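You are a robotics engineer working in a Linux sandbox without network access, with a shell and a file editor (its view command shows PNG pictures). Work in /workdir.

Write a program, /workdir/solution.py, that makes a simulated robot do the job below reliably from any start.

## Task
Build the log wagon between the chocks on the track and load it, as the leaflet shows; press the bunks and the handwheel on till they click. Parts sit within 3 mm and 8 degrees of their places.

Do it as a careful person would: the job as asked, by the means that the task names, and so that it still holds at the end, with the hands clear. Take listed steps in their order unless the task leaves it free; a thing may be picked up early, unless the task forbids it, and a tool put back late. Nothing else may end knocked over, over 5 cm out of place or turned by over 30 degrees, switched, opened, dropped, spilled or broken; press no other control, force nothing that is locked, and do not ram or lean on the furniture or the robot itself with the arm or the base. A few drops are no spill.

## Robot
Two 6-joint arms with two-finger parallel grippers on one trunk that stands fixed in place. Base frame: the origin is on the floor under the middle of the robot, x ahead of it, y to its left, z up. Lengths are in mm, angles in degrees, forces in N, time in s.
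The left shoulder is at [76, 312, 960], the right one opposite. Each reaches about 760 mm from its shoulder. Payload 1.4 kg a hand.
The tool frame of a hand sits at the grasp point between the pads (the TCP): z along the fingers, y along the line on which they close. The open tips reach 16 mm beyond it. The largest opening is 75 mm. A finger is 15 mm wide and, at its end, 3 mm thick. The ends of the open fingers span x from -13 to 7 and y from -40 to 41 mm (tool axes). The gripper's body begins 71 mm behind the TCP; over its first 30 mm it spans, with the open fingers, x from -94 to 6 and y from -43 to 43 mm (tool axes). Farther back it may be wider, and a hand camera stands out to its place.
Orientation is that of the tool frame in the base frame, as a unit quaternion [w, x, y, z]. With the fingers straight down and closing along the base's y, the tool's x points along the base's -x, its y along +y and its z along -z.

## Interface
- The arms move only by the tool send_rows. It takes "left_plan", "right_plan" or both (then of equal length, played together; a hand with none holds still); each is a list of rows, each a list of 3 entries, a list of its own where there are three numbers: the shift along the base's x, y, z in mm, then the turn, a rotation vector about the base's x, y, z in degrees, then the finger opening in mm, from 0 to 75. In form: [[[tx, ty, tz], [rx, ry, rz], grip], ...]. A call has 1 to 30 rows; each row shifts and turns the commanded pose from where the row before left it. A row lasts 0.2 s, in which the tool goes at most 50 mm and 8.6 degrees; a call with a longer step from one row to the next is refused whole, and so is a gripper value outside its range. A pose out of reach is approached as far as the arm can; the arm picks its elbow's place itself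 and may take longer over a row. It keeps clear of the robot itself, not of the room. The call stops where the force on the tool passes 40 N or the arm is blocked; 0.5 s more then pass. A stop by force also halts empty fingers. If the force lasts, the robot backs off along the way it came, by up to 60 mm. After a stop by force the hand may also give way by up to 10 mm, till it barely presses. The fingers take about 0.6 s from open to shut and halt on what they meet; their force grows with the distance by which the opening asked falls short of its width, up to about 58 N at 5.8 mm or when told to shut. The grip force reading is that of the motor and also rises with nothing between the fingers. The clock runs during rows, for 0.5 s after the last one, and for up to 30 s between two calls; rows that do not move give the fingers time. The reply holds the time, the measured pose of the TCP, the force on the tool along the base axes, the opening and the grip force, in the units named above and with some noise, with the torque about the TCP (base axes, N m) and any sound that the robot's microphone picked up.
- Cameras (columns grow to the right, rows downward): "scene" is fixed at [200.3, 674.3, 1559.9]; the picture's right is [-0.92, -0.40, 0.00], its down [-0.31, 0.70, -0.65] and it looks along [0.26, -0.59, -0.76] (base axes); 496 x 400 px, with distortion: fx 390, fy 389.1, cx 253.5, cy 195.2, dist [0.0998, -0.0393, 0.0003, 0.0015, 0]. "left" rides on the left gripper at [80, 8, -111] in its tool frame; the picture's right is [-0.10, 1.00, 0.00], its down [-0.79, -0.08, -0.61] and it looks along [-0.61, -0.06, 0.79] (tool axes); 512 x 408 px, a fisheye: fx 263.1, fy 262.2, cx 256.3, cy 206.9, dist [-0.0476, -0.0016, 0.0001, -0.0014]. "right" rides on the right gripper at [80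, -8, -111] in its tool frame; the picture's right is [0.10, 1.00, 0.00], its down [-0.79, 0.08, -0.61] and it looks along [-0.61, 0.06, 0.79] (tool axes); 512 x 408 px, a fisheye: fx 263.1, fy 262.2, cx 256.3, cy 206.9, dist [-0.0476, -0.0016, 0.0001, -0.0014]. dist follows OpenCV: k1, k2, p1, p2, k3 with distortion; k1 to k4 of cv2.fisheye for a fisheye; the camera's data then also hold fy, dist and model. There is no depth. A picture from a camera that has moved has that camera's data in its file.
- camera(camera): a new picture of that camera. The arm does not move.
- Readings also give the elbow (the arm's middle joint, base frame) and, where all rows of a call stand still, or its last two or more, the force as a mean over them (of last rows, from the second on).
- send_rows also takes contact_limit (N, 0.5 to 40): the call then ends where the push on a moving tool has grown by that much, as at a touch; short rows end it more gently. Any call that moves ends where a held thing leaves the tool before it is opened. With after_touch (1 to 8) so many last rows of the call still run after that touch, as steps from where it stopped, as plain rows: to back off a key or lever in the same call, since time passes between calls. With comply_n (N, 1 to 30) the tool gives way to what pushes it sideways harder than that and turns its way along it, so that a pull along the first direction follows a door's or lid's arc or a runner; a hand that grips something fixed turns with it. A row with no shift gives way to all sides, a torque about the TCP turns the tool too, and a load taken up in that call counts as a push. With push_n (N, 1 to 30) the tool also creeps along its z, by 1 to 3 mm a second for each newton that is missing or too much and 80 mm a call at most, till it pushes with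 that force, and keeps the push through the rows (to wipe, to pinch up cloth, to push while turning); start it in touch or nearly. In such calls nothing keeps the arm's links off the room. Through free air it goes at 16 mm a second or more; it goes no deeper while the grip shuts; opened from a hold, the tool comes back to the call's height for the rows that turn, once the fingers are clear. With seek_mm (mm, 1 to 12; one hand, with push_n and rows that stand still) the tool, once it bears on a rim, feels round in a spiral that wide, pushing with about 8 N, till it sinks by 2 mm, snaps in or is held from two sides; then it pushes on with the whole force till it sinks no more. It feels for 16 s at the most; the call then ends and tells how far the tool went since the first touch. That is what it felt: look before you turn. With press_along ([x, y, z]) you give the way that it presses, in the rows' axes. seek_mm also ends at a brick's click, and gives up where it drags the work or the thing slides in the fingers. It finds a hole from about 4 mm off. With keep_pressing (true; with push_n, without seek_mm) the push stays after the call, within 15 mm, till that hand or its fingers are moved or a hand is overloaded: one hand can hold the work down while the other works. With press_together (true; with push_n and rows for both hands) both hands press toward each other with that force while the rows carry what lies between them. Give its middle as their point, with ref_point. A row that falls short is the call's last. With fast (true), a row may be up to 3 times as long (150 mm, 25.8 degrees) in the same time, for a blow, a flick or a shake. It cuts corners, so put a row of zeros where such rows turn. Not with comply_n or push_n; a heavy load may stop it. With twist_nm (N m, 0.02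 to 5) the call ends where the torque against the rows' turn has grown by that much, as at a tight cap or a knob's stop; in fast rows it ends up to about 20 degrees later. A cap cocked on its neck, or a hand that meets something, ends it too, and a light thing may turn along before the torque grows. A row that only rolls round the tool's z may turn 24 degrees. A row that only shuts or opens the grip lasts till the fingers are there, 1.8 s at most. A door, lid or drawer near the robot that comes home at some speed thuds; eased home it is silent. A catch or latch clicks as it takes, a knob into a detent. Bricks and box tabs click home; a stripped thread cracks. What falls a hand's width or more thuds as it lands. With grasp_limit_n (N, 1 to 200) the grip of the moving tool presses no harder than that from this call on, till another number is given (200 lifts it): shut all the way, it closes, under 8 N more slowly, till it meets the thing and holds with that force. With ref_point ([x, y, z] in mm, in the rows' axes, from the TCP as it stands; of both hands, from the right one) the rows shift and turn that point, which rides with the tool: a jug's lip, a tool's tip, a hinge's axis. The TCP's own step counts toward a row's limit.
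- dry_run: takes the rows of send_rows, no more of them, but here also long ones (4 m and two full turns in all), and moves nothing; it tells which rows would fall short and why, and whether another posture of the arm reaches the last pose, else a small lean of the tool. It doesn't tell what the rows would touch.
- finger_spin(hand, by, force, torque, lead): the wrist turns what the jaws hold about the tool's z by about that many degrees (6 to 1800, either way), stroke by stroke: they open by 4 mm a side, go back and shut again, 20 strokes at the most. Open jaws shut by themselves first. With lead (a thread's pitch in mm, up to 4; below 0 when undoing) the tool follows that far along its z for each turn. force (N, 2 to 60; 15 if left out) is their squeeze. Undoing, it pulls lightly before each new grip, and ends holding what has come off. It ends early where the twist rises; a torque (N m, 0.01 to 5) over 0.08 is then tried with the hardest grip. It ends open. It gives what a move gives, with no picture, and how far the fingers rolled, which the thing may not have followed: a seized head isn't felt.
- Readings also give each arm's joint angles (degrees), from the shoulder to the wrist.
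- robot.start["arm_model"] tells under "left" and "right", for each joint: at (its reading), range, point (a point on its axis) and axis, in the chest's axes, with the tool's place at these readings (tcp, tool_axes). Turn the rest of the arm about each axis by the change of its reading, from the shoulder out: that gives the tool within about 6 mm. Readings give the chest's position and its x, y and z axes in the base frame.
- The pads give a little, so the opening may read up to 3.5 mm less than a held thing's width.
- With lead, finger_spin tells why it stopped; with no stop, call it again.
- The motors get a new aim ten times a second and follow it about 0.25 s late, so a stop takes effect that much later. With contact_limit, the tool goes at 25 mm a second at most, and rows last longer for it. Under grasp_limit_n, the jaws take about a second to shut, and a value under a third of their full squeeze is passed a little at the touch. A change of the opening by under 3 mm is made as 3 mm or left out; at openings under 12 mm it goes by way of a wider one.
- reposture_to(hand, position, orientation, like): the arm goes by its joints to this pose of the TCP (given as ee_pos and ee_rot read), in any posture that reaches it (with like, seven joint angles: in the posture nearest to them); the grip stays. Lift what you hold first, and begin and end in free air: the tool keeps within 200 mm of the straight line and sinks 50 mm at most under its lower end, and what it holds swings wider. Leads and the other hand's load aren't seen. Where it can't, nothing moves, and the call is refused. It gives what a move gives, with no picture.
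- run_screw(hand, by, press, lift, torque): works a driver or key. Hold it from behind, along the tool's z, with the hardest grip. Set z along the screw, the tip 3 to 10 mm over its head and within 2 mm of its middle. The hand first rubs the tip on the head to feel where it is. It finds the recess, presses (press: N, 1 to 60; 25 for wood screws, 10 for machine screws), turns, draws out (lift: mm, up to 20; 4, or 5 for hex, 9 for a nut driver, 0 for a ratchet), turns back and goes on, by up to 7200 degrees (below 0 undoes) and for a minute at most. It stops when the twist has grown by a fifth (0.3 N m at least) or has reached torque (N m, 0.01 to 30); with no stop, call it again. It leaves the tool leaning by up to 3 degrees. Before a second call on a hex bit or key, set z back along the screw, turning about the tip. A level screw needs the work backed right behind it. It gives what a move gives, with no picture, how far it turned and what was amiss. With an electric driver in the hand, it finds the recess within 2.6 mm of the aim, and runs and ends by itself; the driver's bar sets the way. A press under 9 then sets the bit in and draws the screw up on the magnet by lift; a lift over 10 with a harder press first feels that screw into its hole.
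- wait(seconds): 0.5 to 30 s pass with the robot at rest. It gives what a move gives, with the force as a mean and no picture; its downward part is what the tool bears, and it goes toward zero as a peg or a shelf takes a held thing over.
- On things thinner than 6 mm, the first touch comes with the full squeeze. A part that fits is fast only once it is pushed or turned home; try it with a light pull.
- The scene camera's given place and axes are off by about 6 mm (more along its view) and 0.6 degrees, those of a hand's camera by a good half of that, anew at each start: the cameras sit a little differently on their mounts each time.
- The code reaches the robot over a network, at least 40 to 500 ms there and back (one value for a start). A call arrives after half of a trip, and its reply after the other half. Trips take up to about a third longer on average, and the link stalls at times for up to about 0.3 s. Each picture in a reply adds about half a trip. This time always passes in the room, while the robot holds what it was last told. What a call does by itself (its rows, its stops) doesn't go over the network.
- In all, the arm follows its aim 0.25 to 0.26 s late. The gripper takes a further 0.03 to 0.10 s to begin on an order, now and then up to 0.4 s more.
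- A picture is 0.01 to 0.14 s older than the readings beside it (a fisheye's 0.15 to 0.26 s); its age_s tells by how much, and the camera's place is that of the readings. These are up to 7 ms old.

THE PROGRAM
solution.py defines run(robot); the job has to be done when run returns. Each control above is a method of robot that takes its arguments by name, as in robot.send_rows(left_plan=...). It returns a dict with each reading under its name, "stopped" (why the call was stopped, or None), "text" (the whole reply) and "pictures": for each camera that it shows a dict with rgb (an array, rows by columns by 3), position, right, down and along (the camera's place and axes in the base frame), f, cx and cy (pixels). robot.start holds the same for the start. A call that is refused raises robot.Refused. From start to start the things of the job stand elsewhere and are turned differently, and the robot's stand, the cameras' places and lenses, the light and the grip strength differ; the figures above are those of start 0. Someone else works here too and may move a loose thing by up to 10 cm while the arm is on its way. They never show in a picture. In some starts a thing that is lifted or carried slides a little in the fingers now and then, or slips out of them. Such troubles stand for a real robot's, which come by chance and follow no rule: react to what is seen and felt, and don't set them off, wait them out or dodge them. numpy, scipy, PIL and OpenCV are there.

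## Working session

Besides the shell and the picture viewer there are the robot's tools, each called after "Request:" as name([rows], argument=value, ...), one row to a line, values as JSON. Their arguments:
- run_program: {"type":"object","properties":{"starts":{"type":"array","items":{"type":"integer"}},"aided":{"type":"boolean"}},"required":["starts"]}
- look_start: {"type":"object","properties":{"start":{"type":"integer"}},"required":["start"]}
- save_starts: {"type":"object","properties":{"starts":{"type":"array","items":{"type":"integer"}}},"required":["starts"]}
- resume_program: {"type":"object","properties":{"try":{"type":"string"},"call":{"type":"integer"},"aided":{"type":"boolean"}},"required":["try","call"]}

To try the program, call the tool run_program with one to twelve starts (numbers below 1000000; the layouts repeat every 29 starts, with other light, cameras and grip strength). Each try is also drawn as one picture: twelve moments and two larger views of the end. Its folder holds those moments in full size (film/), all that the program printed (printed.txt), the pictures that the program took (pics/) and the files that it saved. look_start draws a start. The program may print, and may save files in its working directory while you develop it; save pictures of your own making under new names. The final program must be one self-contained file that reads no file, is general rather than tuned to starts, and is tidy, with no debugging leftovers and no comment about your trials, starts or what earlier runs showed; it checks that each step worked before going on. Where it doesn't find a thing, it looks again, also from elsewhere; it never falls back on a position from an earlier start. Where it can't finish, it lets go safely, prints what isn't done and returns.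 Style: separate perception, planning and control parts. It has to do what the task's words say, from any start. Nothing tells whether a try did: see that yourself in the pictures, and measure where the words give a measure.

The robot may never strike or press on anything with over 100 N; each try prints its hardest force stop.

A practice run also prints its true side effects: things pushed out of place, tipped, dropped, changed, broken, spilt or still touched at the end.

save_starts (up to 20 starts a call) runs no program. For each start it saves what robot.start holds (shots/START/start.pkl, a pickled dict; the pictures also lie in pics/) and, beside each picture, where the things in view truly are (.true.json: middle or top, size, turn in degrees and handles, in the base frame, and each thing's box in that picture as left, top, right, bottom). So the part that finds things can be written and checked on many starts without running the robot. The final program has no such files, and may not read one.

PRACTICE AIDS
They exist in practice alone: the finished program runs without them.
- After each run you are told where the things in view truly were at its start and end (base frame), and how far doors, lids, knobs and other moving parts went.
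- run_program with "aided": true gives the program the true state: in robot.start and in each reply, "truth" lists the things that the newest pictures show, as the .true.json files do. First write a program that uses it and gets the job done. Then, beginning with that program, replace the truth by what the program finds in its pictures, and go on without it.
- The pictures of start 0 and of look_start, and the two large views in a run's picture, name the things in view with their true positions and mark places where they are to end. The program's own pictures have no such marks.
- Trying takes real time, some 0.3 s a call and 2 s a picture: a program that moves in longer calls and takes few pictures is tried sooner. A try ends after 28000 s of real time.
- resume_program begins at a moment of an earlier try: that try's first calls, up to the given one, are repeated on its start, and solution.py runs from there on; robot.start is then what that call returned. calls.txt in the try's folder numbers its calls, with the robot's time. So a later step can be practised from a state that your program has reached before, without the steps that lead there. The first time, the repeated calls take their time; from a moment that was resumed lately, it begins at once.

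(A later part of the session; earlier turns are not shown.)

```bash
cd /workdir && cat src/22_find.py src/24_scene.py src/16_register.py
```

```text
# ======================================================================================================
# Perception: finding things
# ======================================================================================================

# Colours beside the mat's, as (log red/green, log blue/green, log green): in the light, in shade, and their spread.
PAINTS = {"mat": ((0.0, 0.0, 0.2), (0.04, -0.03, -0.8), 0.06), "board": ((0.5, -0.09, 0.5), (0.55, -0.2, -0.6), 0.028),
          "oak": ((0.6, -0.22, 0.25), (0.68, -0.45, -0.8), 0.028), "bark": ((0.57, -0.01, -0.3), (0.65, -0.25, -1.4), 0.028),
          "red": ((0.98, 0.05, -0.5), (1.22, -0.33, -1.8), 0.09), "black": ((0.46, 0.11, -0.6), (0.55, -0.2, -1.6), 0.035),
          "brass": ((0.42, -0.33, -0.3), (0.64, -1.0, -0.2), 0.06), "steel": ((0.39, 0.16, 0.7), (0.42, 0.08, -0.45), 0.035)}


def paint_shares(view):
    """For each paint a picture of how likely each pixel is to show it (0 to 255)."""
    logs = np.log(view.tone + 3)
    logs -= np.median(logs[view.mat], 0) if view.mat.sum() > 500 else np.log([82, 116, 92], dtype=np.float32)
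    colour = np.stack([logs[..., 0] - logs[..., 1], 0.6 * (logs[..., 2] - logs[..., 1]), 0.2 * logs[..., 1]])
    grain = (0.5 * view.noise / (view.tone[..., 1] + 3)) ** 2
    odds = {}
    for name, (lit, shaded, spread) in PAINTS.items():
        lit, shaded = np.float32([lit, shaded]) * np.float32([1, 0.6, 0.2])
        off, way = colour - lit[:, None, None], shaded - lit
        off -= np.clip(np.tensordot(way / (way @ way), off, 1), 0, 1) * way[:, None, None]
        odds[name] = (1 + (off ** 2).sum(0) / (spread ** 2 + grain) / 6) ** -5
    total = sum(odds.values()) + 0.03
    odds["dark"] = odds["bark"] + odds["black"]
    return {name: (255 * value / total).astype(np.uint8) for name, value in odds.items()}


def open_sight(view):
    """A picture that is 255 where the camera sees past its own hand."""
    rays = view.lens.pixel_rays[2::4, 2::4]
    points = apply(view.pose, 400 * rays.reshape(-1, 3))
    free = view.shows(view.project(points)) & ~view.fingers_hide(points)
    free = cv2.erode(255 * free.reshape(rays.shape[:2]).astype(np.uint8), np.ones((2, 2), np.uint8))
    return cv2.resize(free, (view.lens.width, view.lens.height))


def evidence(views, points, paint):
    """How far the views agree that each point has the paint (0 to 1), and how many of them see it."""
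    padded = np.resize(points, (len(points) // 500 + 1, 500, 3)).astype(np.float32)
    total, seen = np.zeros((2, *padded.shape[:2]), np.float32)
    for view in views:
        if view.paints is None:
            view.paints, view.sight = paint_shares(view), open_sight(view)
        local = (padded - view.pose[:3, 3].astype(np.float32)) @ view.pose[:3, :3].astype(np.float32)
        pixels = view.lens.project(local)
        weight = sample(view.sight, pixels) / (255 + (local ** 2).sum(2) ** 2 / 1e8)
        total, seen = total + weight * sample(view.paints[paint], pixels) / 255, seen + weight
    return (total / (seen + 0.3)).ravel()[:len(points)], seen.ravel()[:len(points)]


def scattered(body, grain, low, high, count):
    """Points, spread evenly, whose distance from the body lies between low and high."""
    hull = sharp_edges(body, 10.0)[:, 0]
    axes = [np.arange(a - high, b + high, grain * 0.7) for a, b in zip(hull.min(0), hull.max(0))]
    points = np.stack(np.meshgrid(*axes), -1).reshape(-1, 3)
    distance = body.distance(points)
    return thinned(points[(distance > low) & (distance < high)], count)


def painted(body, paint, grain, count, halo=0.6):
    """Marks that tell a body of one paint: points within it that have the paint, and points round it that don't."""
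    return [(scattered(body, grain, -99, -0.25 * grain, count), paint, 1.0),
            (scattered(body, grain, 1.5 * grain, 2.2 * grain, count), paint, -halo)]


def edging(half_x, half_y, z, count=40):
    """Marks that tell a slab on the mat by its rim."""
    def rim(grown, height):
        x, y = half_x + grown, half_y + grown
        corners = np.array([(x, y, height), (-x, y, height), (-x, -y, height), (x, -y, height)])
        return np.concatenate([np.linspace(corners[k - 1], corners[k], count // 4, endpoint=False) for k in range(4)])

    return [(rim(9, 0), "mat", 0.6), (rim(-6, z), "mat", -0.6)]


def stances(tilts, step, sweep=360):
    """Turns of a thing that stands at each (axis, angle) of tilt and faces each way."""
    return [about(EZ, yaw) @ about(axis, angle) for axis, angle in tilts for yaw in range(0, sweep, step)]


def rolled(kind, axis, angles):
    return [pose(kind.centre) @ spun(axis, angle) @ pose(-kind.centre) for angle in angles]


Look = collections.namedtuple("Look", "grain marks stances likenesses play least paint")
LEVEL = [(EX, 0)]
RAILS = np.array([(x, 24 * side, 25) for x in np.linspace(-130, 130, 14) for side in SIDES])
RIM = circle(np.array([0, 0, 10.5]), 11.7, 6.0)[0]
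LOOKS = {
    TRACK: Look(5, edging(140, 55, 10) + [(RAILS, "brass", 1.0)], stances(LEVEL, 3, 180), [np.eye(4)], 0.01, 0.35, 0.55),
    LEAFLET: Look(7, edging(97, 210, 1), [about(EZ, yaw) for yaw in range(-15, 16, 3)], [np.eye(4)], 0.5, 0.25, 0.0),
    LOG_BOARD: Look(6, edging(110, 145, 8) + [(edging(98, 133, 8)[1][0], "board", 0.5)], stances(LEVEL, 3, 180),
                    [np.eye(4)], 0.01, 0.4, 0.44),
    FRAME_BOARD: Look(6, edging(90, 145, 8) + [(edging(86, 141, 8)[1][0], "board", 0.5)], stances(LEVEL, 3, 180),
                      turnings(EZ, 180), 0.01, 0.4, 0.46),
    FRAME: Look(4, painted(union(box(both_ways(100), y, (31, 42)) for y in ((-38, -30), (-7, 7), (30, 38))), "red", 4, 45)
                + [(np.array([(98 * s, y, 38) for s in SIDES for y in (-20, 20)]), "red", 0.3)]
                + [(np.array([(s * STAFF[0], s * STAFF[1], z) for z in (56, 62, 68)]), "dark", 0.3 * s) for s in SIDES],
                stances(LEVEL, 4, 180) + stances([(EY, 8), (EY, 16), (EX, 14)], 5), turnings(EZ, 180), 8, 0.5, 0.5),
    LOG: Look(4, painted(LOG.shape.body, "dark", 4, 30), stances(LEVEL, 6, 180) + stances([(EY, 12)], 8), [np.eye(4)], 8, 0.4, 0.2),
    STAKE: Look(2.5, painted(cylinder((0, 0, 10), (0, 0, 60), 3.6), "black", 2.5, 16),
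                [np.eye(3)] + stances([(EY, 12)], 60) + stances([(EY, a) for a in (65, 78, 90, 102)], 9),
                [np.eye(4), *rolled(STAKE, EX, [180])], 10, 0.5, 0.2),
    COUPLER: Look(2.5, painted(COUPLER.shape.body, "black", 2.5, 20), stances(LEVEL + [(EX, 90)], 12, 180) + stances([(EY, 20)], 15),
                  [flip @ roll for flip in turnings(EZ, 180) for roll in rolled(COUPLER, EX, (0, 90, 180, 270))], 15, 0.5, 0.15),
    HANDWHEEL: Look(2.5, [(np.r_[RIM, [(0, 0, 11), (0, 0, 8)]], "brass", 1.0), (RIM * [1.7, 1.7, 1], "brass", -1.0)],
                    [np.eye(3)] + stances([(EY, 35)], 45), [np.eye(4), pose((0, 0, 20.5), about(EX, 180))], 15, 0.4, 0.2),
    BUNK: Look(3, painted(BUNK.shape.body, "oak", 3, 26) + [(np.array([(0, 35 * s, 14) for s in SIDES]), "dark", 0.2)],
               stances(LEVEL, 8, 180) + stances([(EX, 10), (EX, 22)], 8),
               rolled(BUNK, EY, (0, 25, -25, 65, -65, 90, -90, 180)), 12, 0.55, 0.3),
    WHEELSET: Look(2.5, [(np.array([(0, y, 1) for y in (-35, -31, -16, -8, 0, 8, 16, 31, 35)]), "steel", 0.8),
                         (np.array([(x, 24.5 * s, 15 - abs(x) / 4) for s in SIDES for x in (-5, 0, 5)]), "steel", 0.4),
                         (np.array([(x, y, 1) for x in (-9, 9) for y in (-10, 0, 10)]), "steel", -0.8),
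                         (np.array([(0, y, z) for y in (-44, 44) for z in (0, 9)] + [(0, 0, 12)]), "steel", -0.5)],
                   stances(LEVEL, 10, 180) + stances([(EX, a) for a in (12, 25)], 10)
                   + stances([(EX, a) for a in (45, 68, 85)], 18), [np.eye(4)], 12, 0.33, 0.38),
}


def sunk(kind, t, others, depth):
    """Whether a thing would reach into other solids even if it were so much higher. A stake may stand in a hole."""
    raised = apply(t, kind.shape.skin) + (depth + kind.depth * (kind is STAKE)) * EZ
    return kind not in LANDMARKS and (others.distance(raised) < -2.5).mean() > 0.02


def likely_poses(kind, views, low, high, taken, count):
    """Poses at which the paints tell of such a thing, the likeliest first.

    Its origin is sought between low and high in x and y, its lowest point between them in z."""
    look = LOOKS[kind]
    marks = np.concatenate([points for points, _, _ in look.marks])
    margin = np.linalg.norm(marks, axis=1).max() + look.grain
    lifts = np.array([-(kind.shape.hull @ rot[2]).min() * (look.play >= 1) for rot in look.stances])
    heights = np.array([marks @ rot[2] + lift for rot, lift in zip(look.stances, lifts)])
    corner = np.r_[low[:2] - margin, low[2] + min(heights.min(), lifts.min()) - 2 * look.grain]
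    top = np.r_[high[:2] + margin, high[2] + max(heights.max(), lifts.max()) + 2 * look.grain]
    x, y, z = (np.arange(a, b + look.grain, look.grain) for a, b in zip(corner, top))
    grid = np.stack(np.meshgrid(z, y, x, indexing="ij")[::-1], -1).reshape(-1, 3)
    volumes = {(paint, False): evidence(views, grid, paint)[0] for paint in {paint for _, paint, _ in look.marks}}
    for paint, _ in list(volumes):
        volume = volumes[paint, True] = volumes[paint, False].copy()
        lit = np.nonzero(volume > 0.15)[0]
        for part in np.array_split(lit, len(lit) // 2000 + 1) if len(lit) else ():
            volume[part[taken.distance(grid[part]) < 1.5]] = 0
    layer, strides = len(x) * len(y), np.array([1, len(x), len(x) * len(y)])
    best, which, level = np.full(layer, -9.0, np.float32), np.zeros(layer, int), np.zeros(layer, int)
    for k, (rot, lift) in enumerate(zip(look.stances, lifts)):
        first, last = np.round((np.array([low[2], high[2]]) + lift - z[0]) / look.grain).astype(int)
        score = np.zeros((last + 1 - first) * layer, np.float32)
        for points, paint, weight in look.marks:
            starts = first * layer + np.round(points @ rot.T / look.grain).astype(int) @ strides
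            total = np.zeros_like(score)
            for start in starts:
                total += volumes[paint, weight > 0][start:start + len(score)]
            score += np.float32(weight / len(points)) * total
        score = score.reshape(-1, layer) * (1.0 if rot[2, 2] > 0.999 else 0.85 + 0.1 * abs(rot[2, 2]))
        better = score.max(0) > best
        best[better], which[better], level[better] = score.max(0)[better], k, first + score[:, better].argmax(0)
    best[~((grid[:layer, :2] >= low[:2]) & (grid[:layer, :2] <= high[:2])).all(1)] = -9
    found = []
    while len(found) < count and best.max() > max(0.06, 0.2 * found[0][0] if found else 0):
        cell = best.argmax()
        t, radius = pose(grid[cell + level[cell] * layer], look.stances[which[cell]]), 2 * look.grain
        distance = np.linalg.norm(grid[:layer, :2] - grid[cell, :2], axis=1)
        if not sunk(kind, t, taken, 1.6 * look.grain):
            found.append((best[cell], t))
            radius = max(3 * look.grain, 0.3 * margin)
            best[(distance < 70) & (best > 0)] *= 0.9
        best[distance < radius] = -9
    return [t for _, t in found]


def paint_score(kind, t, views):
    return sum(weight * evidence(views, apply(t, points), paint)[0].mean() for points, paint, weight in LOOKS[kind].marks)


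def best_views(views, point, count=5):
    """The nearest and surest views that show a point."""
    point = np.array([point])
    showing = [view for view in views if view.shows(view.project(point))[0] and not view.fingers_hide(point)[0]]
    return sorted(showing, key=lambda view: np.linalg.norm(view.pose[:3, 3] - point) + 250 * view.doubt(point[0]))[:count]


def slides(kind, t, shares):
    """The pose moved both ways along the thing's length, by these shares of it."""
    sizes = np.ptp(kind.shape.hull, axis=0)
    return [t @ pose(side * share * sizes * (sizes == sizes.max())) for share in shares for side in SIDES]


def nudges(kind, t, sizes):
    """The pose shifted, and turned about the thing's middle, both ways along each axis by these sizes (mm, degrees)."""
    middle = pose(apply(t, kind.centre))
    steps = np.diag(sizes * np.array([1, 1, 1, *[np.pi / 180] * 3]))[np.array(sizes) > 0.1]
    return [nudged(middle, side * step) @ inverse(middle) @ t for step in steps for side in SIDES]


def refine(kind, t, views, others):
    """The best fit of the kind's shape near a likely pose, or near one that looks alike, resting on something."""
    look, others = LOOKS[kind], others.near(t[:3, 3], 220)
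    spread = [2 * look.grain] * 2 + [min(look.play, 2 * look.grain), look.play, look.play, 12]
    prior, loose = spread_prior(spread), kind not in LANDMARKS

    def merit(fit):
        skin = apply(fit.pose, kind.shape.skin)
        afloat = abs(min(others.distance(skin).min(), skin[:, 2].min() - MAT_Z))
        upright = fit.pose[2, 2] * (kind in (BUNK, COUPLER, HANDWHEEL))
        return fit.support + 0.3 * paint_score(kind, fit.pose, views) + 0.02 * upright - 0.015 * np.clip(afloat - 1.5, 0, 8)

    def alike(first):
        return [first @ other for other in look.likenesses if kind is not STAKE or (first @ other)[2, 2] > -0.5]

    fit = best_fit(kind.shape, alike(t if loose else pose((*t[:2, 3], MAT_Z), t[:3, :3])), views, prior, others, merit)
    for _ in range(3):
        paint = paint_score(kind, fit.pose, views) - look.paint
        if fit.support < look.least - 0.2 and paint < 0.25 or paint < -0.15:
            break
        guesses = alike(fit.pose) + slides(kind, fit.pose, (0.05, 0.12) if loose else ())
        guesses += nudges(kind, fit.pose, spread * np.array([0.7, 0.7, 0.7, 1, 1, 1] if loose else [0.7, 0.7, 0, 0, 0, 0]))
        fit, before = max(best_fit(kind.shape, guesses, views, prior, others, merit), fit, key=merit), fit
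        if merit(fit) < merit(before) + 0.02:
            break
    fit.merit = merit(fit)
    return fit


def apart(kind, poses, others):
    """Those of the poses at which a thing would lie neither in other solids nor in one at an earlier pose."""
    kept = []
    for t in poses:
        if (others.distance(apply(t, LOOKS[kind].marks[0][0])) < 0).mean() < 0.2:
            kept.append(t)
            others = others + kind.shape.body.at(t)
    return kept


def find(kind, views, low, high, count, others, hints=(), margin=0.0):
    """Up to so many things of a kind between two corners, apart from the other things' solids.

    Gives their poses, and the spots where there seemed to be one though no fit bore it out."""
    look, rated, doubtful = LOOKS[kind], [], []
    for t in [*hints] or likely_poses(kind, views, np.array(low, float), np.array(high, float), others, 2 * count + 7):
        sure = [other for merit, other in rated if merit > look.least + 0.3]
        if len(apart(kind, sure, others)) >= count and len(rated) + len(doubtful) > count:
            break
        if any(gap(kind.nearest(t, other), other)[0] < 0.6 * kind.radius
               and (kind.shape.body.at(other).distance(apply(t, look.marks[0][0])) < 2).mean() > 0.3 for other in sure):
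            continue
        near = best_views(views, apply(t, kind.centre))
        fit = refine(kind, t, near, others) if len(near) >= 2 else Fit(t)
        if sunk(kind, fit.pose, others, 2.0):
            continue
        if fit.support > look.least + margin and paint_score(kind, fit.pose, near) > look.paint:
            rated.append((fit.merit, fit.pose))
        else:
            doubtful.append(apply(t, kind.centre))
    return apart(kind, [t for _, t in sorted(rated, key=lambda entry: -entry[0])], others)[:count], doubtful
# ======================================================================================================
# Perception: what is known of the room
# ======================================================================================================

FIXED = (0.15, 0.15, 0.15, 0.05, 0.05, 0.05)
RESTING = (3, 3, 0.7, 1.5, 1.5, 6)
SEATED = (1.0, 1.0, 0.5, 0.5, 0.5, 1.0)
GRASPED = (0.8, 0.8, 0.4, 1.5, 1.0, 3)
IN_HAND = (0.25, 0.4, 0.7, 1.0, 0.8, 1.0)
SLID = (1.5, 0.5, 5, 2, 10, 2)
LET_GO = (2.5, 2.5, 2, 4, 4, 5)
PUSHED = (5, 5, 0.7, 1.5, 1.5, 14)


def staying(first, prior):
    """A merit for fits that slightly favours those near a first pose."""
    return lambda fit: fit.support - min(0.002 * difference(fit.pose, first) @ prior @ difference(fit.pose, first), 0.05)


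class Scene:
    """The things, the latest views of them, and the parts of the room that the arms keep out of."""

    def __init__(self):
        self.things, self.views, self.origin = [], collections.deque(maxlen=16), None
        self.mat, self.headroom, self.wall = np.zeros((0, 3)), 108.0, -440.0

    @property
    def room(self):
        """The table with some headroom above it, the wall to its right, and all that may hold a leaflet not yet found."""
        room = box((150, 1500), (-1200, 1200), (600, MAT_Z + self.headroom)) + box((-500, 1500), (-1500, self.wall), (0, 1800))
        return room if self.of(LEAFLET) else room + box((570, 1500), (-300, 330), (600, 1050))

    def of(self, *kinds):
        return [thing for thing in self.things if thing.kind in kinds]

    def solids(self, *but):
        """The solids of all things but these and what rides on them."""
        return union(thing.solids for thing in self.things if not any(thing.rides_on(other) for other in but))

    def screens(self, thing):
        return union(other.solids for other in self.things if other is not thing).near(thing.centre, 240)

    def shows(self, thing, views):
        """Whether one of the views shows a fair part of a thing."""
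        return any(len(visible_lines(thing.kind.shape, thing.pose, view, self.screens(thing))[0]) > 15 for view in views)

    def bare_mat(self, xs, ys):
        """A grid of spots about the track's middle, and which of them the views show as bare mat."""
        x, y = self.of(TRACK)[0].pose[:2, 3]
        grid = np.stack(np.meshgrid(x + xs, y + ys, [MAT_Z]), -1)[:, :, 0]
        return grid, evidence(list(self.views), grid.reshape(-1, 3), "mat")[0].reshape(grid.shape[:2]) > 0.3

    def map_wall(self):
        """The wall stands just beyond where the mat is last seen."""
        grid, bare = self.bare_mat(np.arange(-220, 200, 10), np.arange(-900, -300, 5))
        self.wall = grid[bare.mean(1) > 0.15, 0, 1].min(initial=self.wall + 12) - 12

    def map_mat(self):
        """Notes the spots before the track round which the views show bare mat."""
        grid, bare = self.bare_mat(np.arange(-300, -50, 10), np.arange(-220, 221, 10))
        self.mat = grid[ndimage.distance_transform_edt(np.pad(ndimage.binary_closing(bare), 1))[1:-1, 1:-1] >= 4]

    def free_spots(self, part, count=7):
        """Some spots of bare mat, well apart from all things but this one."""
        room = self.solids(part).distance(self.mat)
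        spots = self.mat[room > min(0.6 * room.max(initial=0), 0.5 * part.kind.radius + 35)]
        return [spots.mean(0)[:2], *thinned(spots, count - 1)[:, :2]] if len(spots) else []

    def adjust(self, priors, views):
        """Fits the things and the views together, with the help of the landmarks that the views show."""
        landmarks = [thing for thing in self.of(*LANDMARKS)
                     if min(thing.solids.distance(np.array([view.pose[:3, 3] for view in views]))) < 260]
        priors = {thing: spread_prior(FIXED) for thing in landmarks} | priors
        return adjust(priors, views, {thing: self.screens(thing) for thing in priors}) if priors else {}

    def follow(self, thing, views, spread, expected=()):
        """The best fit of a thing near where it was, and the prior that holds it there.

        Where it may be expected, it is taken to be unless that fits worse."""
        if spread is IN_HAND:
            return self.follow_held(thing, views)
        prior, screens, first = spread_prior(spread), self.screens(thing), thing.pose
        loose = np.array(spread) * [1, 1, 1, *[np.pi / 180] * 3] * (np.array(spread) >= [2, 2, 2, 4, 4, 4])
        guesses = [first, *slides(thing.kind, first, (0.1, 0.2, 0.35) if thing.kind is LOG and loose.any() else ())]
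        guesses += [nudged(first, size * step) for step in np.diag(loose) if step.any() for size in (-2.5, -1, 1, 2.5)]
        fit = best_fit(thing.kind.shape, guesses, views, prior, screens, staying(first, prior), first)
        if len(expected) and (loose.any() or fit.support < 0.75):
            other = best_fit(thing.kind.shape, expected, views, spread_prior(SEATED), screens, lambda fit: fit.support)
            if other.support > fit.support - 0.08 * loose.any():
                return other, spread_prior(SEATED)
        return fit, prior

    def take_along(self, place):
        """Moves the landmark under a place along with the part that has left it, if the views bear that out."""
        landmark, part, kept = place.below.part, place.part, place.part.pose
        along = part.kind.nearest(kept, place.over()) @ inverse(place.own)
        guess = flat_pose(*along[:2, 3], landmark.pose[2, 3], yaw_of(along))
        landmark.pose = self.follow(landmark, best_views(self.views, part.centre), FIXED, [guess])[0].pose
        part.pose = kept

    def follow_held(self, thing, views):
        """As follow. A thing is taken to keep its place in the fingers unless it fits clearly better slid or swung."""
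        tool, first, screens = thing.carrier.tool, thing.pose, self.screens(thing)
        closing, up, pad = tool[:3, 1], way_out(tool), pose(apply(tool, PAD))
        grip = pose(pad[:3, 3] - first[:3, 3], np.array([np.cross(closing, up), closing, up]).T)
        firm, loose = spread_prior(IN_HAND, grip), spread_prior(SLID, grip)
        kept = fit_shape(thing.kind.shape, first, views, firm, screens=screens)
        if kept.support > 0.8:
            return kept, firm
        swung = [pad @ spun(closing, angle) @ inverse(pad) @ first for angle in (0, -5, 5, -12, 12, -25, 25)]
        guesses = [shifted(t, -drop * up) for t in swung for drop in (0, 4, 9)]
        guesses += [shifted(first, grip[:3, :3] @ step) for step in ((-3, 0, 0), (3, 0, 0), (0, 0, 3), (0, 0, 7))]
        slid = best_fit(thing.kind.shape, guesses, views, loose, screens, staying(first, loose), first)
        return (slid, firm) if slid.support > kept.support + 0.07 else (kept, firm)
# ======================================================================================================
# Perception: placing each picture in the room
# ======================================================================================================

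STEADY = np.diag(np.r_[[0.12] * 3, np.radians([0.03] * 3)] ** 2)


def measure_mount(view, nominal):
    """The camera's pose on the gripper, from the fingers' silhouettes, and how well they bear it out."""
    in_tool, prior, offsets = copy.copy(view), spread_prior([4, 4, 4, 0.2, 0.2, 0.2]), (-9, -6, -3, 0, 3, 6, 9)
    in_tool.pose = nominal
    guesses = [pose(nominal[:3, :3] @ step) for step in itertools.product(offsets, offsets, (-6, 0, 6))]
    best = best_fit(view.fingers, guesses, [in_tool], prior, Solids(), lambda fit: fit.support, np.eye(4))
    return inverse(best.pose) @ nominal, best.support


def combined(prior, information):
    """The covariance left by a prior and a picture, no picture being trusted beyond its own steadiness."""
    return np.linalg.inv(prior + np.linalg.solve(np.eye(6) + information @ STEADY, information))


def register(view, expected, covariance, origin):
    """Places the view by the mat's grid, or else where it was expected. Gives the grid's origin, if known."""
    def turned_to(rot):
        twist = rotvec(rot @ expected[:3, :3].T)
        return nudged(expected, covariance[:, 3:] @ np.linalg.solve(covariance[3:, 3:], twist))

    view.pose, view.covariance, view.share = expected, covariance, 0.0
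    marks = grid_marks(view)
    if marks is None:
        return origin
    widths, prior, fits = (4, 3, 2, 1.5, 1, 0.7, 0.5, 0.5), np.linalg.inv(covariance), []
    if origin is not None:
        fits.append((*fit_grid(marks, expected, origin, widths, expected, prior), origin))
    if not fits or fits[0][2] < 0.75:
        levelled = level_by_lines(marks, expected[:3, :3])
        for rot in (levelled, *(about(axis, 2.5 * s) @ levelled for axis in (EX, EY) for s in (-1, 1))):
            guess, corner = search_grid(marks, turned_to(rot), origin)
            fits.append((*fit_grid(marks, guess, corner, widths, guess, prior / 4), corner))
            if fits[-1][2] > 0.75:
                break
    camera, information, share, corner = max(fits, key=lambda fit: fit[2])
    slip = (turned_to(camera[:3, :3]) - camera)[:2, 3]
    if origin is None:
        corner = corner + slip
    else:
        slip -= wrapped(slip, GRID)
    camera = shifted(camera, np.r_[slip, 0])
    surprise = difference(camera, expected)
    if share < 0.6 or surprise @ prior @ surprise > 150:
        return origin
    view.pose, view.covariance, view.share = camera, combined(prior, information), share
    return corner
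```

```bash
cd /workdir && cat src/20_parts.py src/15_fit.py
```

```text
# ======================================================================================================
# The kit: shapes of the things, and their places on the wagon
# ======================================================================================================

BOARD_Z = 8.0
AXLE_X = 52.0
AXLE_Z = 42.0
SEAT_Z = 9.5
DECK_Z = 41.0
STAFF = (98.0, -26.0)


def both_ways(half):
    return -half, half


def track_shape():
    parts = [box(both_ways(140), both_ways(55), (0, 10.5))]
    parts += [box(28.1 * (k - 4.5) + np.array([-6, 6]), both_ways(46), (9, 14)) for k in range(10)]
    for side in SIDES:
        rail = 24 * side + np.array([-1.4, 1.4])
        parts.append(box(both_ways(140), rail, (13, 26)))
        parts += [box(a * AXLE_X + b * np.array([14.3, 19]), rail, (25, 32)) for a in SIDES for b in SIDES]
    return Shape(union(parts), 5.0)


def frame_shape():
    parts = [box(both_ways(93), both_ways(7), (29.5, DECK_Z)), cylinder((*STAFF, 40), (*STAFF, 70.8), 2.5)]
    for s in SIDES:
        parts += [box(both_ways(93), (30 * s, 38 * s), (29.5, DECK_Z)), box((92.2 * s, 104 * s), both_ways(38), (22.6, DECK_Z)),
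                  box((43 * s, 61 * s), both_ways(31), (29.5, DECK_Z)), box((48.1 * s, 55.9 * s), both_ways(11.9), (40, 49)),
                  box((100 * s, 124 * s), both_ways(10), (18.6, 22)), box((110.2 * s, 117.8 * s), both_ways(3.8), (21, 29))]
        for r in SIDES:
            parts.append(box((41 * s, 63 * s), (30 * r, 37 * r), (SEAT_Z + 3, 30)))
            parts += [box(AXLE_X * s + k * np.array([3.5, 11]), (30 * r, 37 * r), (0, 14)) for k in SIDES]
    return Shape(union(parts), 3.5)


def wheelset_shape():
    parts = [cylinder((0, -38, 0), (0, 38, 0), 3)]
    for s in SIDES:
        parts += [cylinder((0, a * s, 0), (0, b * s, 0), r) for a, b, r in ((20.3, 21.2, 18), (21, 27.6, 16))]
    return Shape(union(parts), 3.0, rings=[((0, 27.9 * s, 0), 13.2, s * EY) for s in SIDES])


def coupler_shape():
    return Shape(union([box((-19.7, -2.8), both_ways(8.85), (0, 9.6)), box((-4, 8), both_ways(3.9), (0.2, 8.2)),
                        box((7.4, 12.4), both_ways(7.65), (0.3, 11.8)), box((12, 19.8), (2.5, 7.65), (0.3, 11.8)),
                        box((16.8, 19.8), (-2.5, 3.5), (0.3, 11.8))]), 1.8)


def handwheel_shape():
    hub = cylinder((0, 0, 0), (0, 0, 10.5), 4.8) + cylinder((0, 0, 11), (0, 0, 13), 3.6)
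    return Shape(hub + cylinder((0, 0, 9.9), (0, 0, 12), 12.5), 2.0, rings=[((0, 0, 12), 10.1, EZ)])


def bunk_shape():
    holes = [((0, 35 * s, 14), 3.15, EZ) for s in SIDES]
    return Shape(box(both_ways(8.9), both_ways(43.9), (0, 14)), 3.0, rings=holes,
                 slot=box(both_ways(4.1), both_ways(12.1), (0, 8)))


def stake_shape():
    return Shape(cylinder((0, 0, 9.2), (0, 0, 60), 3.7) + cylinder((0, 0, 0.3), (0, 0, 10), 2.85), 2.0)


def log_shape():
    return Shape(cylinder((-75, 0, 0), (75, 0, 0), 15), 4.0)


def frame_board_shape():
    return Shape(box(both_ways(90), both_ways(145), (0, BOARD_Z)) + box((39.6, 57.5), (-138, 5), (7, 20)), 6.0)


def stake_holes():
    return [pose((48.4, y, 12)) for y in (-122, -85, -48, -11)]


def log_board_shape():
    return Shape(box(both_ways(110), both_ways(145), (0, BOARD_Z)), 6.0)


def leaflet_shape():
    lean = pose((-97, 0, 0), about(EY, 27.5))
    return Shape(box((0, 150), both_ways(210), (0, 297)).at(lean), 9.0, box((0, 0.8), both_ways(210), (0, 297)).at(lean))


PAD = np.array([0.5, 0.0, 10.5])
Grip = collections.namedtuple("Grip", "pose width cost fitting rough", defaults=[False])
Rest = collections.namedtuple("Rest", "released settled")


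def way_out(tool):
    """The way in which open fingers leave a part: as nearly upward as their pads allow."""
    return unit(EZ - tool[:3, 1] * tool[2, 1])


def tip_depth(lean):
    """How far the fingertips reach below the middle of the pads at a lean."""
    return 5.5 * np.cos(np.radians(lean)) + 6 * np.sin(np.radians(lean))


def grips(width, closing, down, points, leans, both_hands=False, fitting=True, cost=0.0):
    """Ways to hold a part, with the middle of the pads at each point; the first is the best.

    A lean turns the hand about the line on which it closes, its camera going down. Only a fitting grip
    serves to put the part in its place."""
    found = []
    for sign, (rank, point), lean in itertools.product(SIDES if both_hands else (1,), enumerate(points), leans):
        y = sign * np.array(closing, float)
        rot = np.array([np.cross(y, down), y, down]).T @ about(EY, -lean)
        found.append(Grip(pose(point - rot @ PAD, rot), width, cost + 0.25 * rank + ((lean - 10) / 28) ** 2, fitting))
    return found


def turnings(axis, step, flip=None):
    spins = [spun(axis, angle) for angle in range(0, 360, step)]
    return spins if flip is None else spins + [spun(flip, 180) @ spin for spin in spins]


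UPRIGHT = [(EX, 0, 0, 0)]


def topplings(axis):
    """A block stands upright, or is let go at a tilt about an axis and falls onto the nearest side."""
    return UPRIGHT + [(axis, settled + 32 * side, settled, 3) for settled in (0, 90, -90) for side in SIDES]


class Kind:
    """A kind of part: its shape, the turns that leave it the same, how to hold it and lay it, and how deep it goes in.

    A rest is an axis, the angles about it at which the part is let go and settles, and the height that it falls.
    One with a pivot also goes in a little tilted about that line along its x, which lets the arm reach farther."""

    def __init__(self, name, shape, symmetries=(np.eye(4),), ways=(), depth=0.0, centre=(0, 0, 0), axis=None,
                 rests=UPRIGHT, pivot=None):
        self.name, self.shape, self.depth, self.centre, self.axis = name, shape, depth, np.array(centre, float), axis
        self.symmetries, self.grips = np.array(symmetries), list(ways)
        self.tilts = {} if pivot is None else {
            angle: pose(pivot * EZ) @ spun(EX, angle) @ pose(-pivot * EZ) for angle in (-9, -7, -5, -3, 3, 5, 7, 9)}
        self.radius = np.linalg.norm(shape.hull - self.centre, axis=1).max()
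        self.rests = [Rest(self.lying(about(line, released), height), self.lying(about(line, settled)))
                      for line, released, settled, height in rests]

    def lying(self, rot, height=0.0):
        """The pose in which it has its middle over the origin and its lowest point at a height."""
        return pose((*-(rot @ self.centre)[:2], height - (self.shape.hull @ rot[2]).min()), rot)

    def nearest(self, t, goal):
        """Of the poses that look like t, the one that is turned least from the goal."""
        alike = t @ self.symmetries
        best = alike[(alike[:, :3, :3] * goal[:3, :3]).sum((1, 2)).argmax()]
        if self.axis is None:
            return best
        return best @ spun(self.axis, np.degrees(rotvec(best[:3, :3].T @ goal[:3, :3]) @ self.axis))


LEANS = (*range(-40, 40, 10), *range(35, 66, 5))
TRACK = Kind("track", track_shape(), turnings(EZ, 180))
LEAFLET = Kind("leaflet", leaflet_shape(), centre=(-90, 0, 15))
FRAME_BOARD = Kind("frame board", frame_board_shape())
LOG_BOARD = Kind("log board", log_board_shape(), turnings(EZ, 180))
LANDMARKS = (TRACK, FRAME_BOARD, LOG_BOARD, LEAFLET)
WHEELSET = Kind("wheelset", wheelset_shape(), turnings(EY, 10, EZ),
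                grips(6, EX, -EZ, [(0, y, 0) for y in (0, 4, -4, 8, -8)], range(0, 56, 5)), 8, axis=EY)
FRAME = Kind("frame", frame_shape(), ways=grips(14, EY, -EZ, [(x, 0, 35) for x in (0, 14, -14)], LEANS, True),
             depth=14, centre=(0, 0, 35.5), pivot=14)
COUPLER = Kind("coupler", coupler_shape(), depth=7, centre=(0, 0, 6), rests=topplings(EX), pivot=1,
               ways=grips(17.6, EY, -EZ, [(x, 0, z) for z in (7.3, 8.5, 9.7) for x in (-9, -6)], LEANS, True)
               + [grip for lean in range(0, 51, 10) for grip in grips(12.4, EX, -EZ, [(13.6, 1, 9 + tip_depth(lean))], [lean], True, cost=3.0)]
               + grips(39.4, EX, -EZ, [(0, 2.5, z) for z in (7.5, 9.7)], LEANS, True, False, 1.0)
               + grips(39.4, EX, EY, [(0, 0, 5)], LEANS[:8], True, False, 1.0)
               + grips(39.4, EX, -EY, [(0, 3, 5)], LEANS[:8], True, False, 1.0)
               + grips(39.4, EX, EZ, [(0, 2.5, 3)], LEANS[:8], True, False, 1.0))
BUNK = Kind("bunk", bunk_shape(), turnings(EZ, 180), depth=8, centre=(0, 0, 7), rests=topplings(EY),
            ways=grips(18, EX, -EZ, [(0, y, z) for y in (0, 12, -12) for z in (8.5, 10.5)], LEANS)
            + grips(14, EZ, EX, [(x, y, 7) for x in (-5, -2) for y in (0, 22, -22)], LEANS[2:7], True, False, 1.0)
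            + grips(18, EX, EZ, [(0, y, z) for z in (2.5, 5) for y in (0, 22, -22)], LEANS[2:7], False, False, 1.0))
HANDWHEEL = Kind("handwheel", handwheel_shape(), turnings(EZ, 10), depth=7, centre=(0, 0, 6.5), axis=EZ,
                 rests=UPRIGHT + [(EX, tilt, 52, height) for tilt, height in ((60, 3), (72, 3), (84, 3), (88, 14))],
                 ways=grips(25.5, EY, -EZ, [(0, 0, 9.5), (0, 0, 11)], LEANS)
                 + grips(9.6, EY, EZ, [(0, 0, 1.5), (0, 0, 0)], LEANS[:3] + LEANS[-7:], False, False, 1.0))
STAKE = Kind("stake", stake_shape(), turnings(EZ, 10), depth=9, centre=(0, 0, 30), axis=EZ, rests=[(EX, 90, 90, 0)],
             ways=grips(7.8, EY, -EZ, [(0, 0, 46), (0, 0, 53)], LEANS)
             + grips(7.8, EY, -EZ, [(-4.6, 0, 44)], range(55, 91, 5))
             + grips(7.8, EY, -EZ, [(4.6, 0, 44)], range(-55, -29, 5), cost=3.0)
             + grips(7.8, EY, EX, [(-4.4, 0, 34)], LEANS[2:9], True, False, 1.0))
LOG = Kind("log", log_shape(), turnings(EX, 10, EZ),
           grips(30, EY, -EZ, [(x, 0, z) for x in (0, 14, -14) for z in (0.5, 2.5)], range(-30, 51, 10)), 10, axis=EX)


class Thing:
    """A thing in the room. One that sits on another goes along with it."""

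    def __init__(self, kind, t, carrier=None):
        self.kind, self.carrier, self.doubted = kind, carrier, False
        self.pose = t

    @property
    def pose(self):
        return self.own if self.carrier is None else self.carrier.pose @ self.own

    @pose.setter
    def pose(self, t):
        self.own = t if self.carrier is None else inverse(self.carrier.pose) @ t

    @property
    def centre(self):
        return apply(self.pose, self.kind.centre)

    @property
    def solids(self):
        return self.kind.shape.body.at(self.pose)

    def mount_on(self, carrier):
        t = self.pose
        self.carrier = carrier
        self.pose = t

    def rides_on(self, other):
        return self is other or isinstance(self.carrier, Thing) and self.carrier.rides_on(other)


class Place:
    """Where a part belongs, on the part in the place below. Its way there is straight down, or slants at first."""

    def __init__(self, name, kind, below, own, slant=(0, 0, 0), entry=20.0):
        self.name, self.kind, self.below, self.own, self.part = name, kind, below, own, None
        self.slant, self.entry = np.array(slant, float), kind.depth + entry
        self.snaps, self.clicked, self.presses = kind in (BUNK, HANDWHEEL), False, 0

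    def over(self, height=0.0):
        aside = self.slant * np.clip(height - self.kind.depth, 0, 22)
        return self.below.part.pose @ pose(height * EZ + aside) @ self.own

    def miss(self, part):
        """How far a part is from the place: a shift in the place's axes, and an angle."""
        t = self.kind.nearest(inverse(self.over()) @ part.pose, np.eye(4))
        return t[:3, 3], gap(t, np.eye(4))[1]

    def holds(self, part):
        """Whether a part is in the place; one that snaps in may still have to be pressed home."""
        shift, angle = self.miss(part)
        shift[2] -= np.clip(shift[2], 0, self.snaps * (self.kind.depth - 4.5))
        return np.linalg.norm(shift) < 3.1 and angle < 10

    @property
    def filled(self):
        return self.part is not None and (self.clicked or self.holds(self.part))

    @property
    def done(self):
        return self.clicked if self.snaps else self.filled


def place_of(landmark):
    place = Place(landmark.kind.name, landmark.kind, None, landmark.pose)
    place.part = landmark
    return place


def rack_places(board):
    return [Place("borrowed stake", STAKE, place_of(board), hole) for hole in stake_holes()]


def wagon_places(track):
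    """The places of the leaflet's steps, in their order; x runs along the track to the right, y away from the robot."""
    ground, ends = place_of(track), {"left": -1, "right": 1}
    wheelsets = [Place(f"{end} wheelset", WHEELSET, ground, pose((s * AXLE_X, 0, AXLE_Z))) for end, s in ends.items()]
    frame = Place("frame", FRAME, ground, pose((0, 0, AXLE_Z - SEAT_Z)))
    couplers = [Place(f"{end} coupler", COUPLER, frame, flat_pose(s * 125.5, 0, 22, 90 - 90 * s), (0.25 * s, 0, 0))
                for end, s in ends.items()]
    bunks = [Place(f"{end} bunk", BUNK, frame, pose((s * AXLE_X, 0, DECK_Z))) for end, s in ends.items()]
    handwheel = Place("handwheel", HANDWHEEL, frame, pose((*STAFF, 64)))
    stakes = [Place(f"{row} stake of the {bunk.name}", STAKE, bunk, pose((0, 35 * s, 4.3)))
              for row, s in (("far", 1), ("near", -1)) for bunk in bunks[::-1]]
    logs = [Place(f"{row} log", LOG, frame, pose((0, 15.4 * s, 70)), (0, -0.35 * s, 0), 48) for row, s in (("far", 1), ("near", -1))]
    logs.append(Place("top log", LOG, frame, pose((0, 0, 95.7))))
    return [*wheelsets, frame, *couplers, *bunks, handwheel, *stakes, *logs]
# ======================================================================================================
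# Perception: fitting shapes to the edges in pictures
# ======================================================================================================

def sample(image, pixels):
    """The image's values at an array of pixels that has two dimensions."""
    pixels = pixels.astype(np.float32)
    return cv2.remap(image, pixels[..., 0], pixels[..., 1], cv2.INTER_LINEAR, borderMode=cv2.BORDER_REPLICATE)


def in_picture(view, points, tangents):
    """Pixels and unit normals of lines in the picture, and which of them the picture shows."""
    pixels = view.project(points)
    normals = unit(view.project(points + 0.5 * tangents) - pixels)[:, ::-1] * [-1, 1]
    return pixels, normals, view.shows(pixels)


def nearest_edges(view, pixels, normals, reach):
    """How far along each normal the likeliest edge lies (px), and how clear it is (0 to 1)."""
    offsets = np.arange(-reach - 1, reach + 1.01, 0.5)
    line = pixels[:, None] + offsets[:, None] * normals[:, None]
    side = normals[:, None, ::-1] * [-1, 1]
    profile = sum(sample(view.tone, line + k * side) for k in (-1, 0, 1)) / 3
    slope = np.linalg.norm(profile[:, 2:] - profile[:, :-2], axis=2)
    strength = slope / (0.03 * profile[:, 1:-1].mean(2) + view.noise)
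    offsets, middle = offsets[2:-2], slope[:, 1:-1]
    peak = (middle >= slope[:, :-2]) & (middle > slope[:, 2:])
    merit = peak * np.sqrt(strength[:, 1:-1]) * np.exp(-(offsets / reach) ** 2)
    best, rows = merit.argmax(1), np.arange(len(pixels))
    a, b, c = slope[rows, best], slope[rows, best + 1], slope[rows, best + 2]
    fine = 0.25 * (a - c) / np.minimum(a - 2 * b + c, -1e-6)
    clear = np.clip((strength[rows, best + 1] - 0.7) / 1.8, 0, 1) * (merit[rows, best] > 0)
    return offsets[best] + np.clip(fine, -0.3, 0.3), clear


def pixel_jacobian(view, points, pixels, normals, pivot):
    """How far lines move along their normals (px) when their points are nudged about the pivot."""
    moved = view.project(points[:, None] + 0.1 * np.eye(3)) - pixels[:, None]
    gradient = (moved * normals[:, None]).sum(2) / 0.1
    return np.c_[gradient, np.cross(points - pivot, gradient)]


def visible_lines(shape, t, view, screens=Solids()):
    """The lines of a shape at pose t that the view shows: points, pixels and normals."""
    eye = view.pose[:3, 3]
    points, tangents = shape.outline(apply(inverse(t), eye))
    points, tangents = apply(t, points), tangents @ t[:3, :3].T
    pixels, normals, shown = in_picture(view, points, tangents)
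    if not isinstance(shape, Fingers):
        shown &= ~view.fingers_hide(points)
        shown[shown] = ~(view.screens + screens).hides(points[shown], eye, skin=-0.4)
    return points[shown], pixels[shown], normals[shown]


def spread_prior(spread, about_pose=np.eye(4)):
    """Information matrix from standard deviations (mm, degrees) along and about the axes of a pose."""
    weights = 1 / (np.array(spread, float) * [1, 1, 1, *[np.pi / 180] * 3]) ** 2
    lever = np.eye(6)
    lever[:3, 3:] = np.cross(about_pose[:3, 3], np.eye(3))
    local = np.kron(np.eye(2), about_pose[:3, :3].T) @ lever
    return local.T @ np.diag(weights) @ local


class Fit:
    """A fitted pose, with the share of the shape's lines that the pictures bear out."""

    def __init__(self, t, support=0.0, count=0, information=np.zeros((6, 6))):
        self.pose, self.support, self.count, self.information, self.merit = t, support, count, information, support


def edge_terms(shape, t, view, reach, screens):
    """For each visible line: how it moves with the shape, how far off its edge lies, and how clear that is."""
    points, pixels, normals = visible_lines(shape, t, view, screens)
    if not len(points):
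        return np.zeros((0, 6)), np.zeros(0), np.zeros(0)
    jac = pixel_jacobian(view, points, pixels, normals, t[:3, 3])
    if not isinstance(shape, Fingers) and np.ptp(shape.hull, axis=0).max() < 160:
        # The size of a small thing in a picture is too unsure to tell how far it is.
        sight = unit(points.mean(0) - view.pose[:3, 3])
        jac -= np.outer(jac[:, :3] @ sight, np.r_[sight, np.cross(points.mean(0) - t[:3, 3], sight)])
    return jac, *nearest_edges(view, pixels, normals, reach)


def support(jac, offset, clear, step):
    return (clear * np.exp(-((offset - jac @ step) / 0.8) ** 2)).sum() / (len(offset) + 5)


def robust_step(jac, offset, clear, reach, prior, pull):
    """The step that brings the lines onto their edges, the information gained, and the lines' support."""
    step = np.zeros(len(prior))
    for width in (reach, 0.5 * reach, 0.3 * reach):
        weight = clear / (1 + ((offset - jac @ step) / width) ** 2) ** 2
        information = jac.T @ (jac * weight[:, None])
        step = np.linalg.solve(information + prior, jac.T @ (weight * offset) + pull)
    return step, information, support(jac, offset, clear, step)


def fit_shape(shape, t, views, prior, reaches=(5, 4, 3, 2, 1.5, 1.5), screens=Solids(), anchor=None):
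    """Moves the shape onto the edges of the views, held by the prior at the anchor (or where it began)."""
    anchor = t if anchor is None else anchor
    result = Fit(t)
    for reach in reaches:
        jac, offset, clear = map(np.concatenate, zip(*(edge_terms(shape, t, view, reach, screens) for view in views)))
        if len(offset) < 8:
            return Fit(t)
        step, information, share = robust_step(jac, offset, clear, reach, prior, prior @ difference(anchor, t))
        t = nudged(t, step)
        result = Fit(t, share, len(offset), information)
    return result


def best_fit(shape, guesses, views, prior, screens, merit, anchor=None):
    """The fit of most merit that starts from one of the guesses."""
    fits = sorted((fit_shape(shape, guess, views[:3], prior, (5, 4, 3, 2), screens, anchor) for guess in guesses), key=merit)
    return max((fit_shape(shape, fit.pose, views, prior, (3, 2, 1.5), screens, anchor) for fit in fits[-3:]), key=merit)


def adjust(priors, views, screens, reaches=(5, 4, 3, 2, 1.5, 1.5)):
    """Moves things and cameras together until the things' lines lie on the pictures' edges.

    priors tells for each thing how firmly it is held to its place on its carrier, which may be a view or
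    another of the things. Gives each thing's Fit; the views get their new poses and covariances."""
    nodes = [*views, *priors]
    part = {node: slice(6 * k, 6 * k + 6) for k, node in enumerate(nodes)}
    prior = linalg.block_diag(*(np.linalg.inv(view.covariance) for view in views), *priors.values())
    anchors = {view: view.pose for view in views} | {thing: thing.own for thing in priors}

    def motion(node, point):
        """How the unknowns move what rides with a node, as a nudge about a point."""
        matrix = np.zeros((6, len(prior)))
        while node is not None:
            if node in part:
                matrix[:, part[node]] = np.eye(6)
                matrix[:3, part[node]][:, 3:] = np.cross(point - node.pose[:3, 3], np.eye(3))
            node = getattr(node, "carrier", None)
        return matrix

    for reach in reaches:
        terms = {}
        for thing, view in itertools.product(priors, views):
            t = thing.pose
            jac, offset, clear = edge_terms(thing.kind.shape, t, view, reach, screens[thing])
            terms[thing, view] = jac @ (motion(thing, t[:3, 3]) - motion(view, t[:3, 3])), offset, clear
        pull = np.concatenate([difference(node.pose @ inverse(getattr(node, "own", node.pose)) @ anchors[node], node.pose)
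                               for node in nodes])
        step, information, _ = robust_step(*map(np.concatenate, zip(*terms.values())), reach, prior, prior @ pull)
        for node in nodes:
            node.pose = nudged(node.pose, step[part[node]])
    covariance = np.linalg.inv(information + prior)
    for view in views:
        own = np.linalg.inv(view.covariance)
        view.covariance = combined(own, np.linalg.inv(covariance[part[view], part[view]]) - own)
    fits = {}
    for thing in priors:
        shown = [terms[thing, view] for view in views]
        fits[thing] = Fit(thing.pose, support(*map(np.concatenate, zip(*shown)), step), sum(len(term[1]) for term in shown))
        fits[thing].each = [(round(support(*term, step), 2), len(term[1])) for term in shown]
    return fits
```

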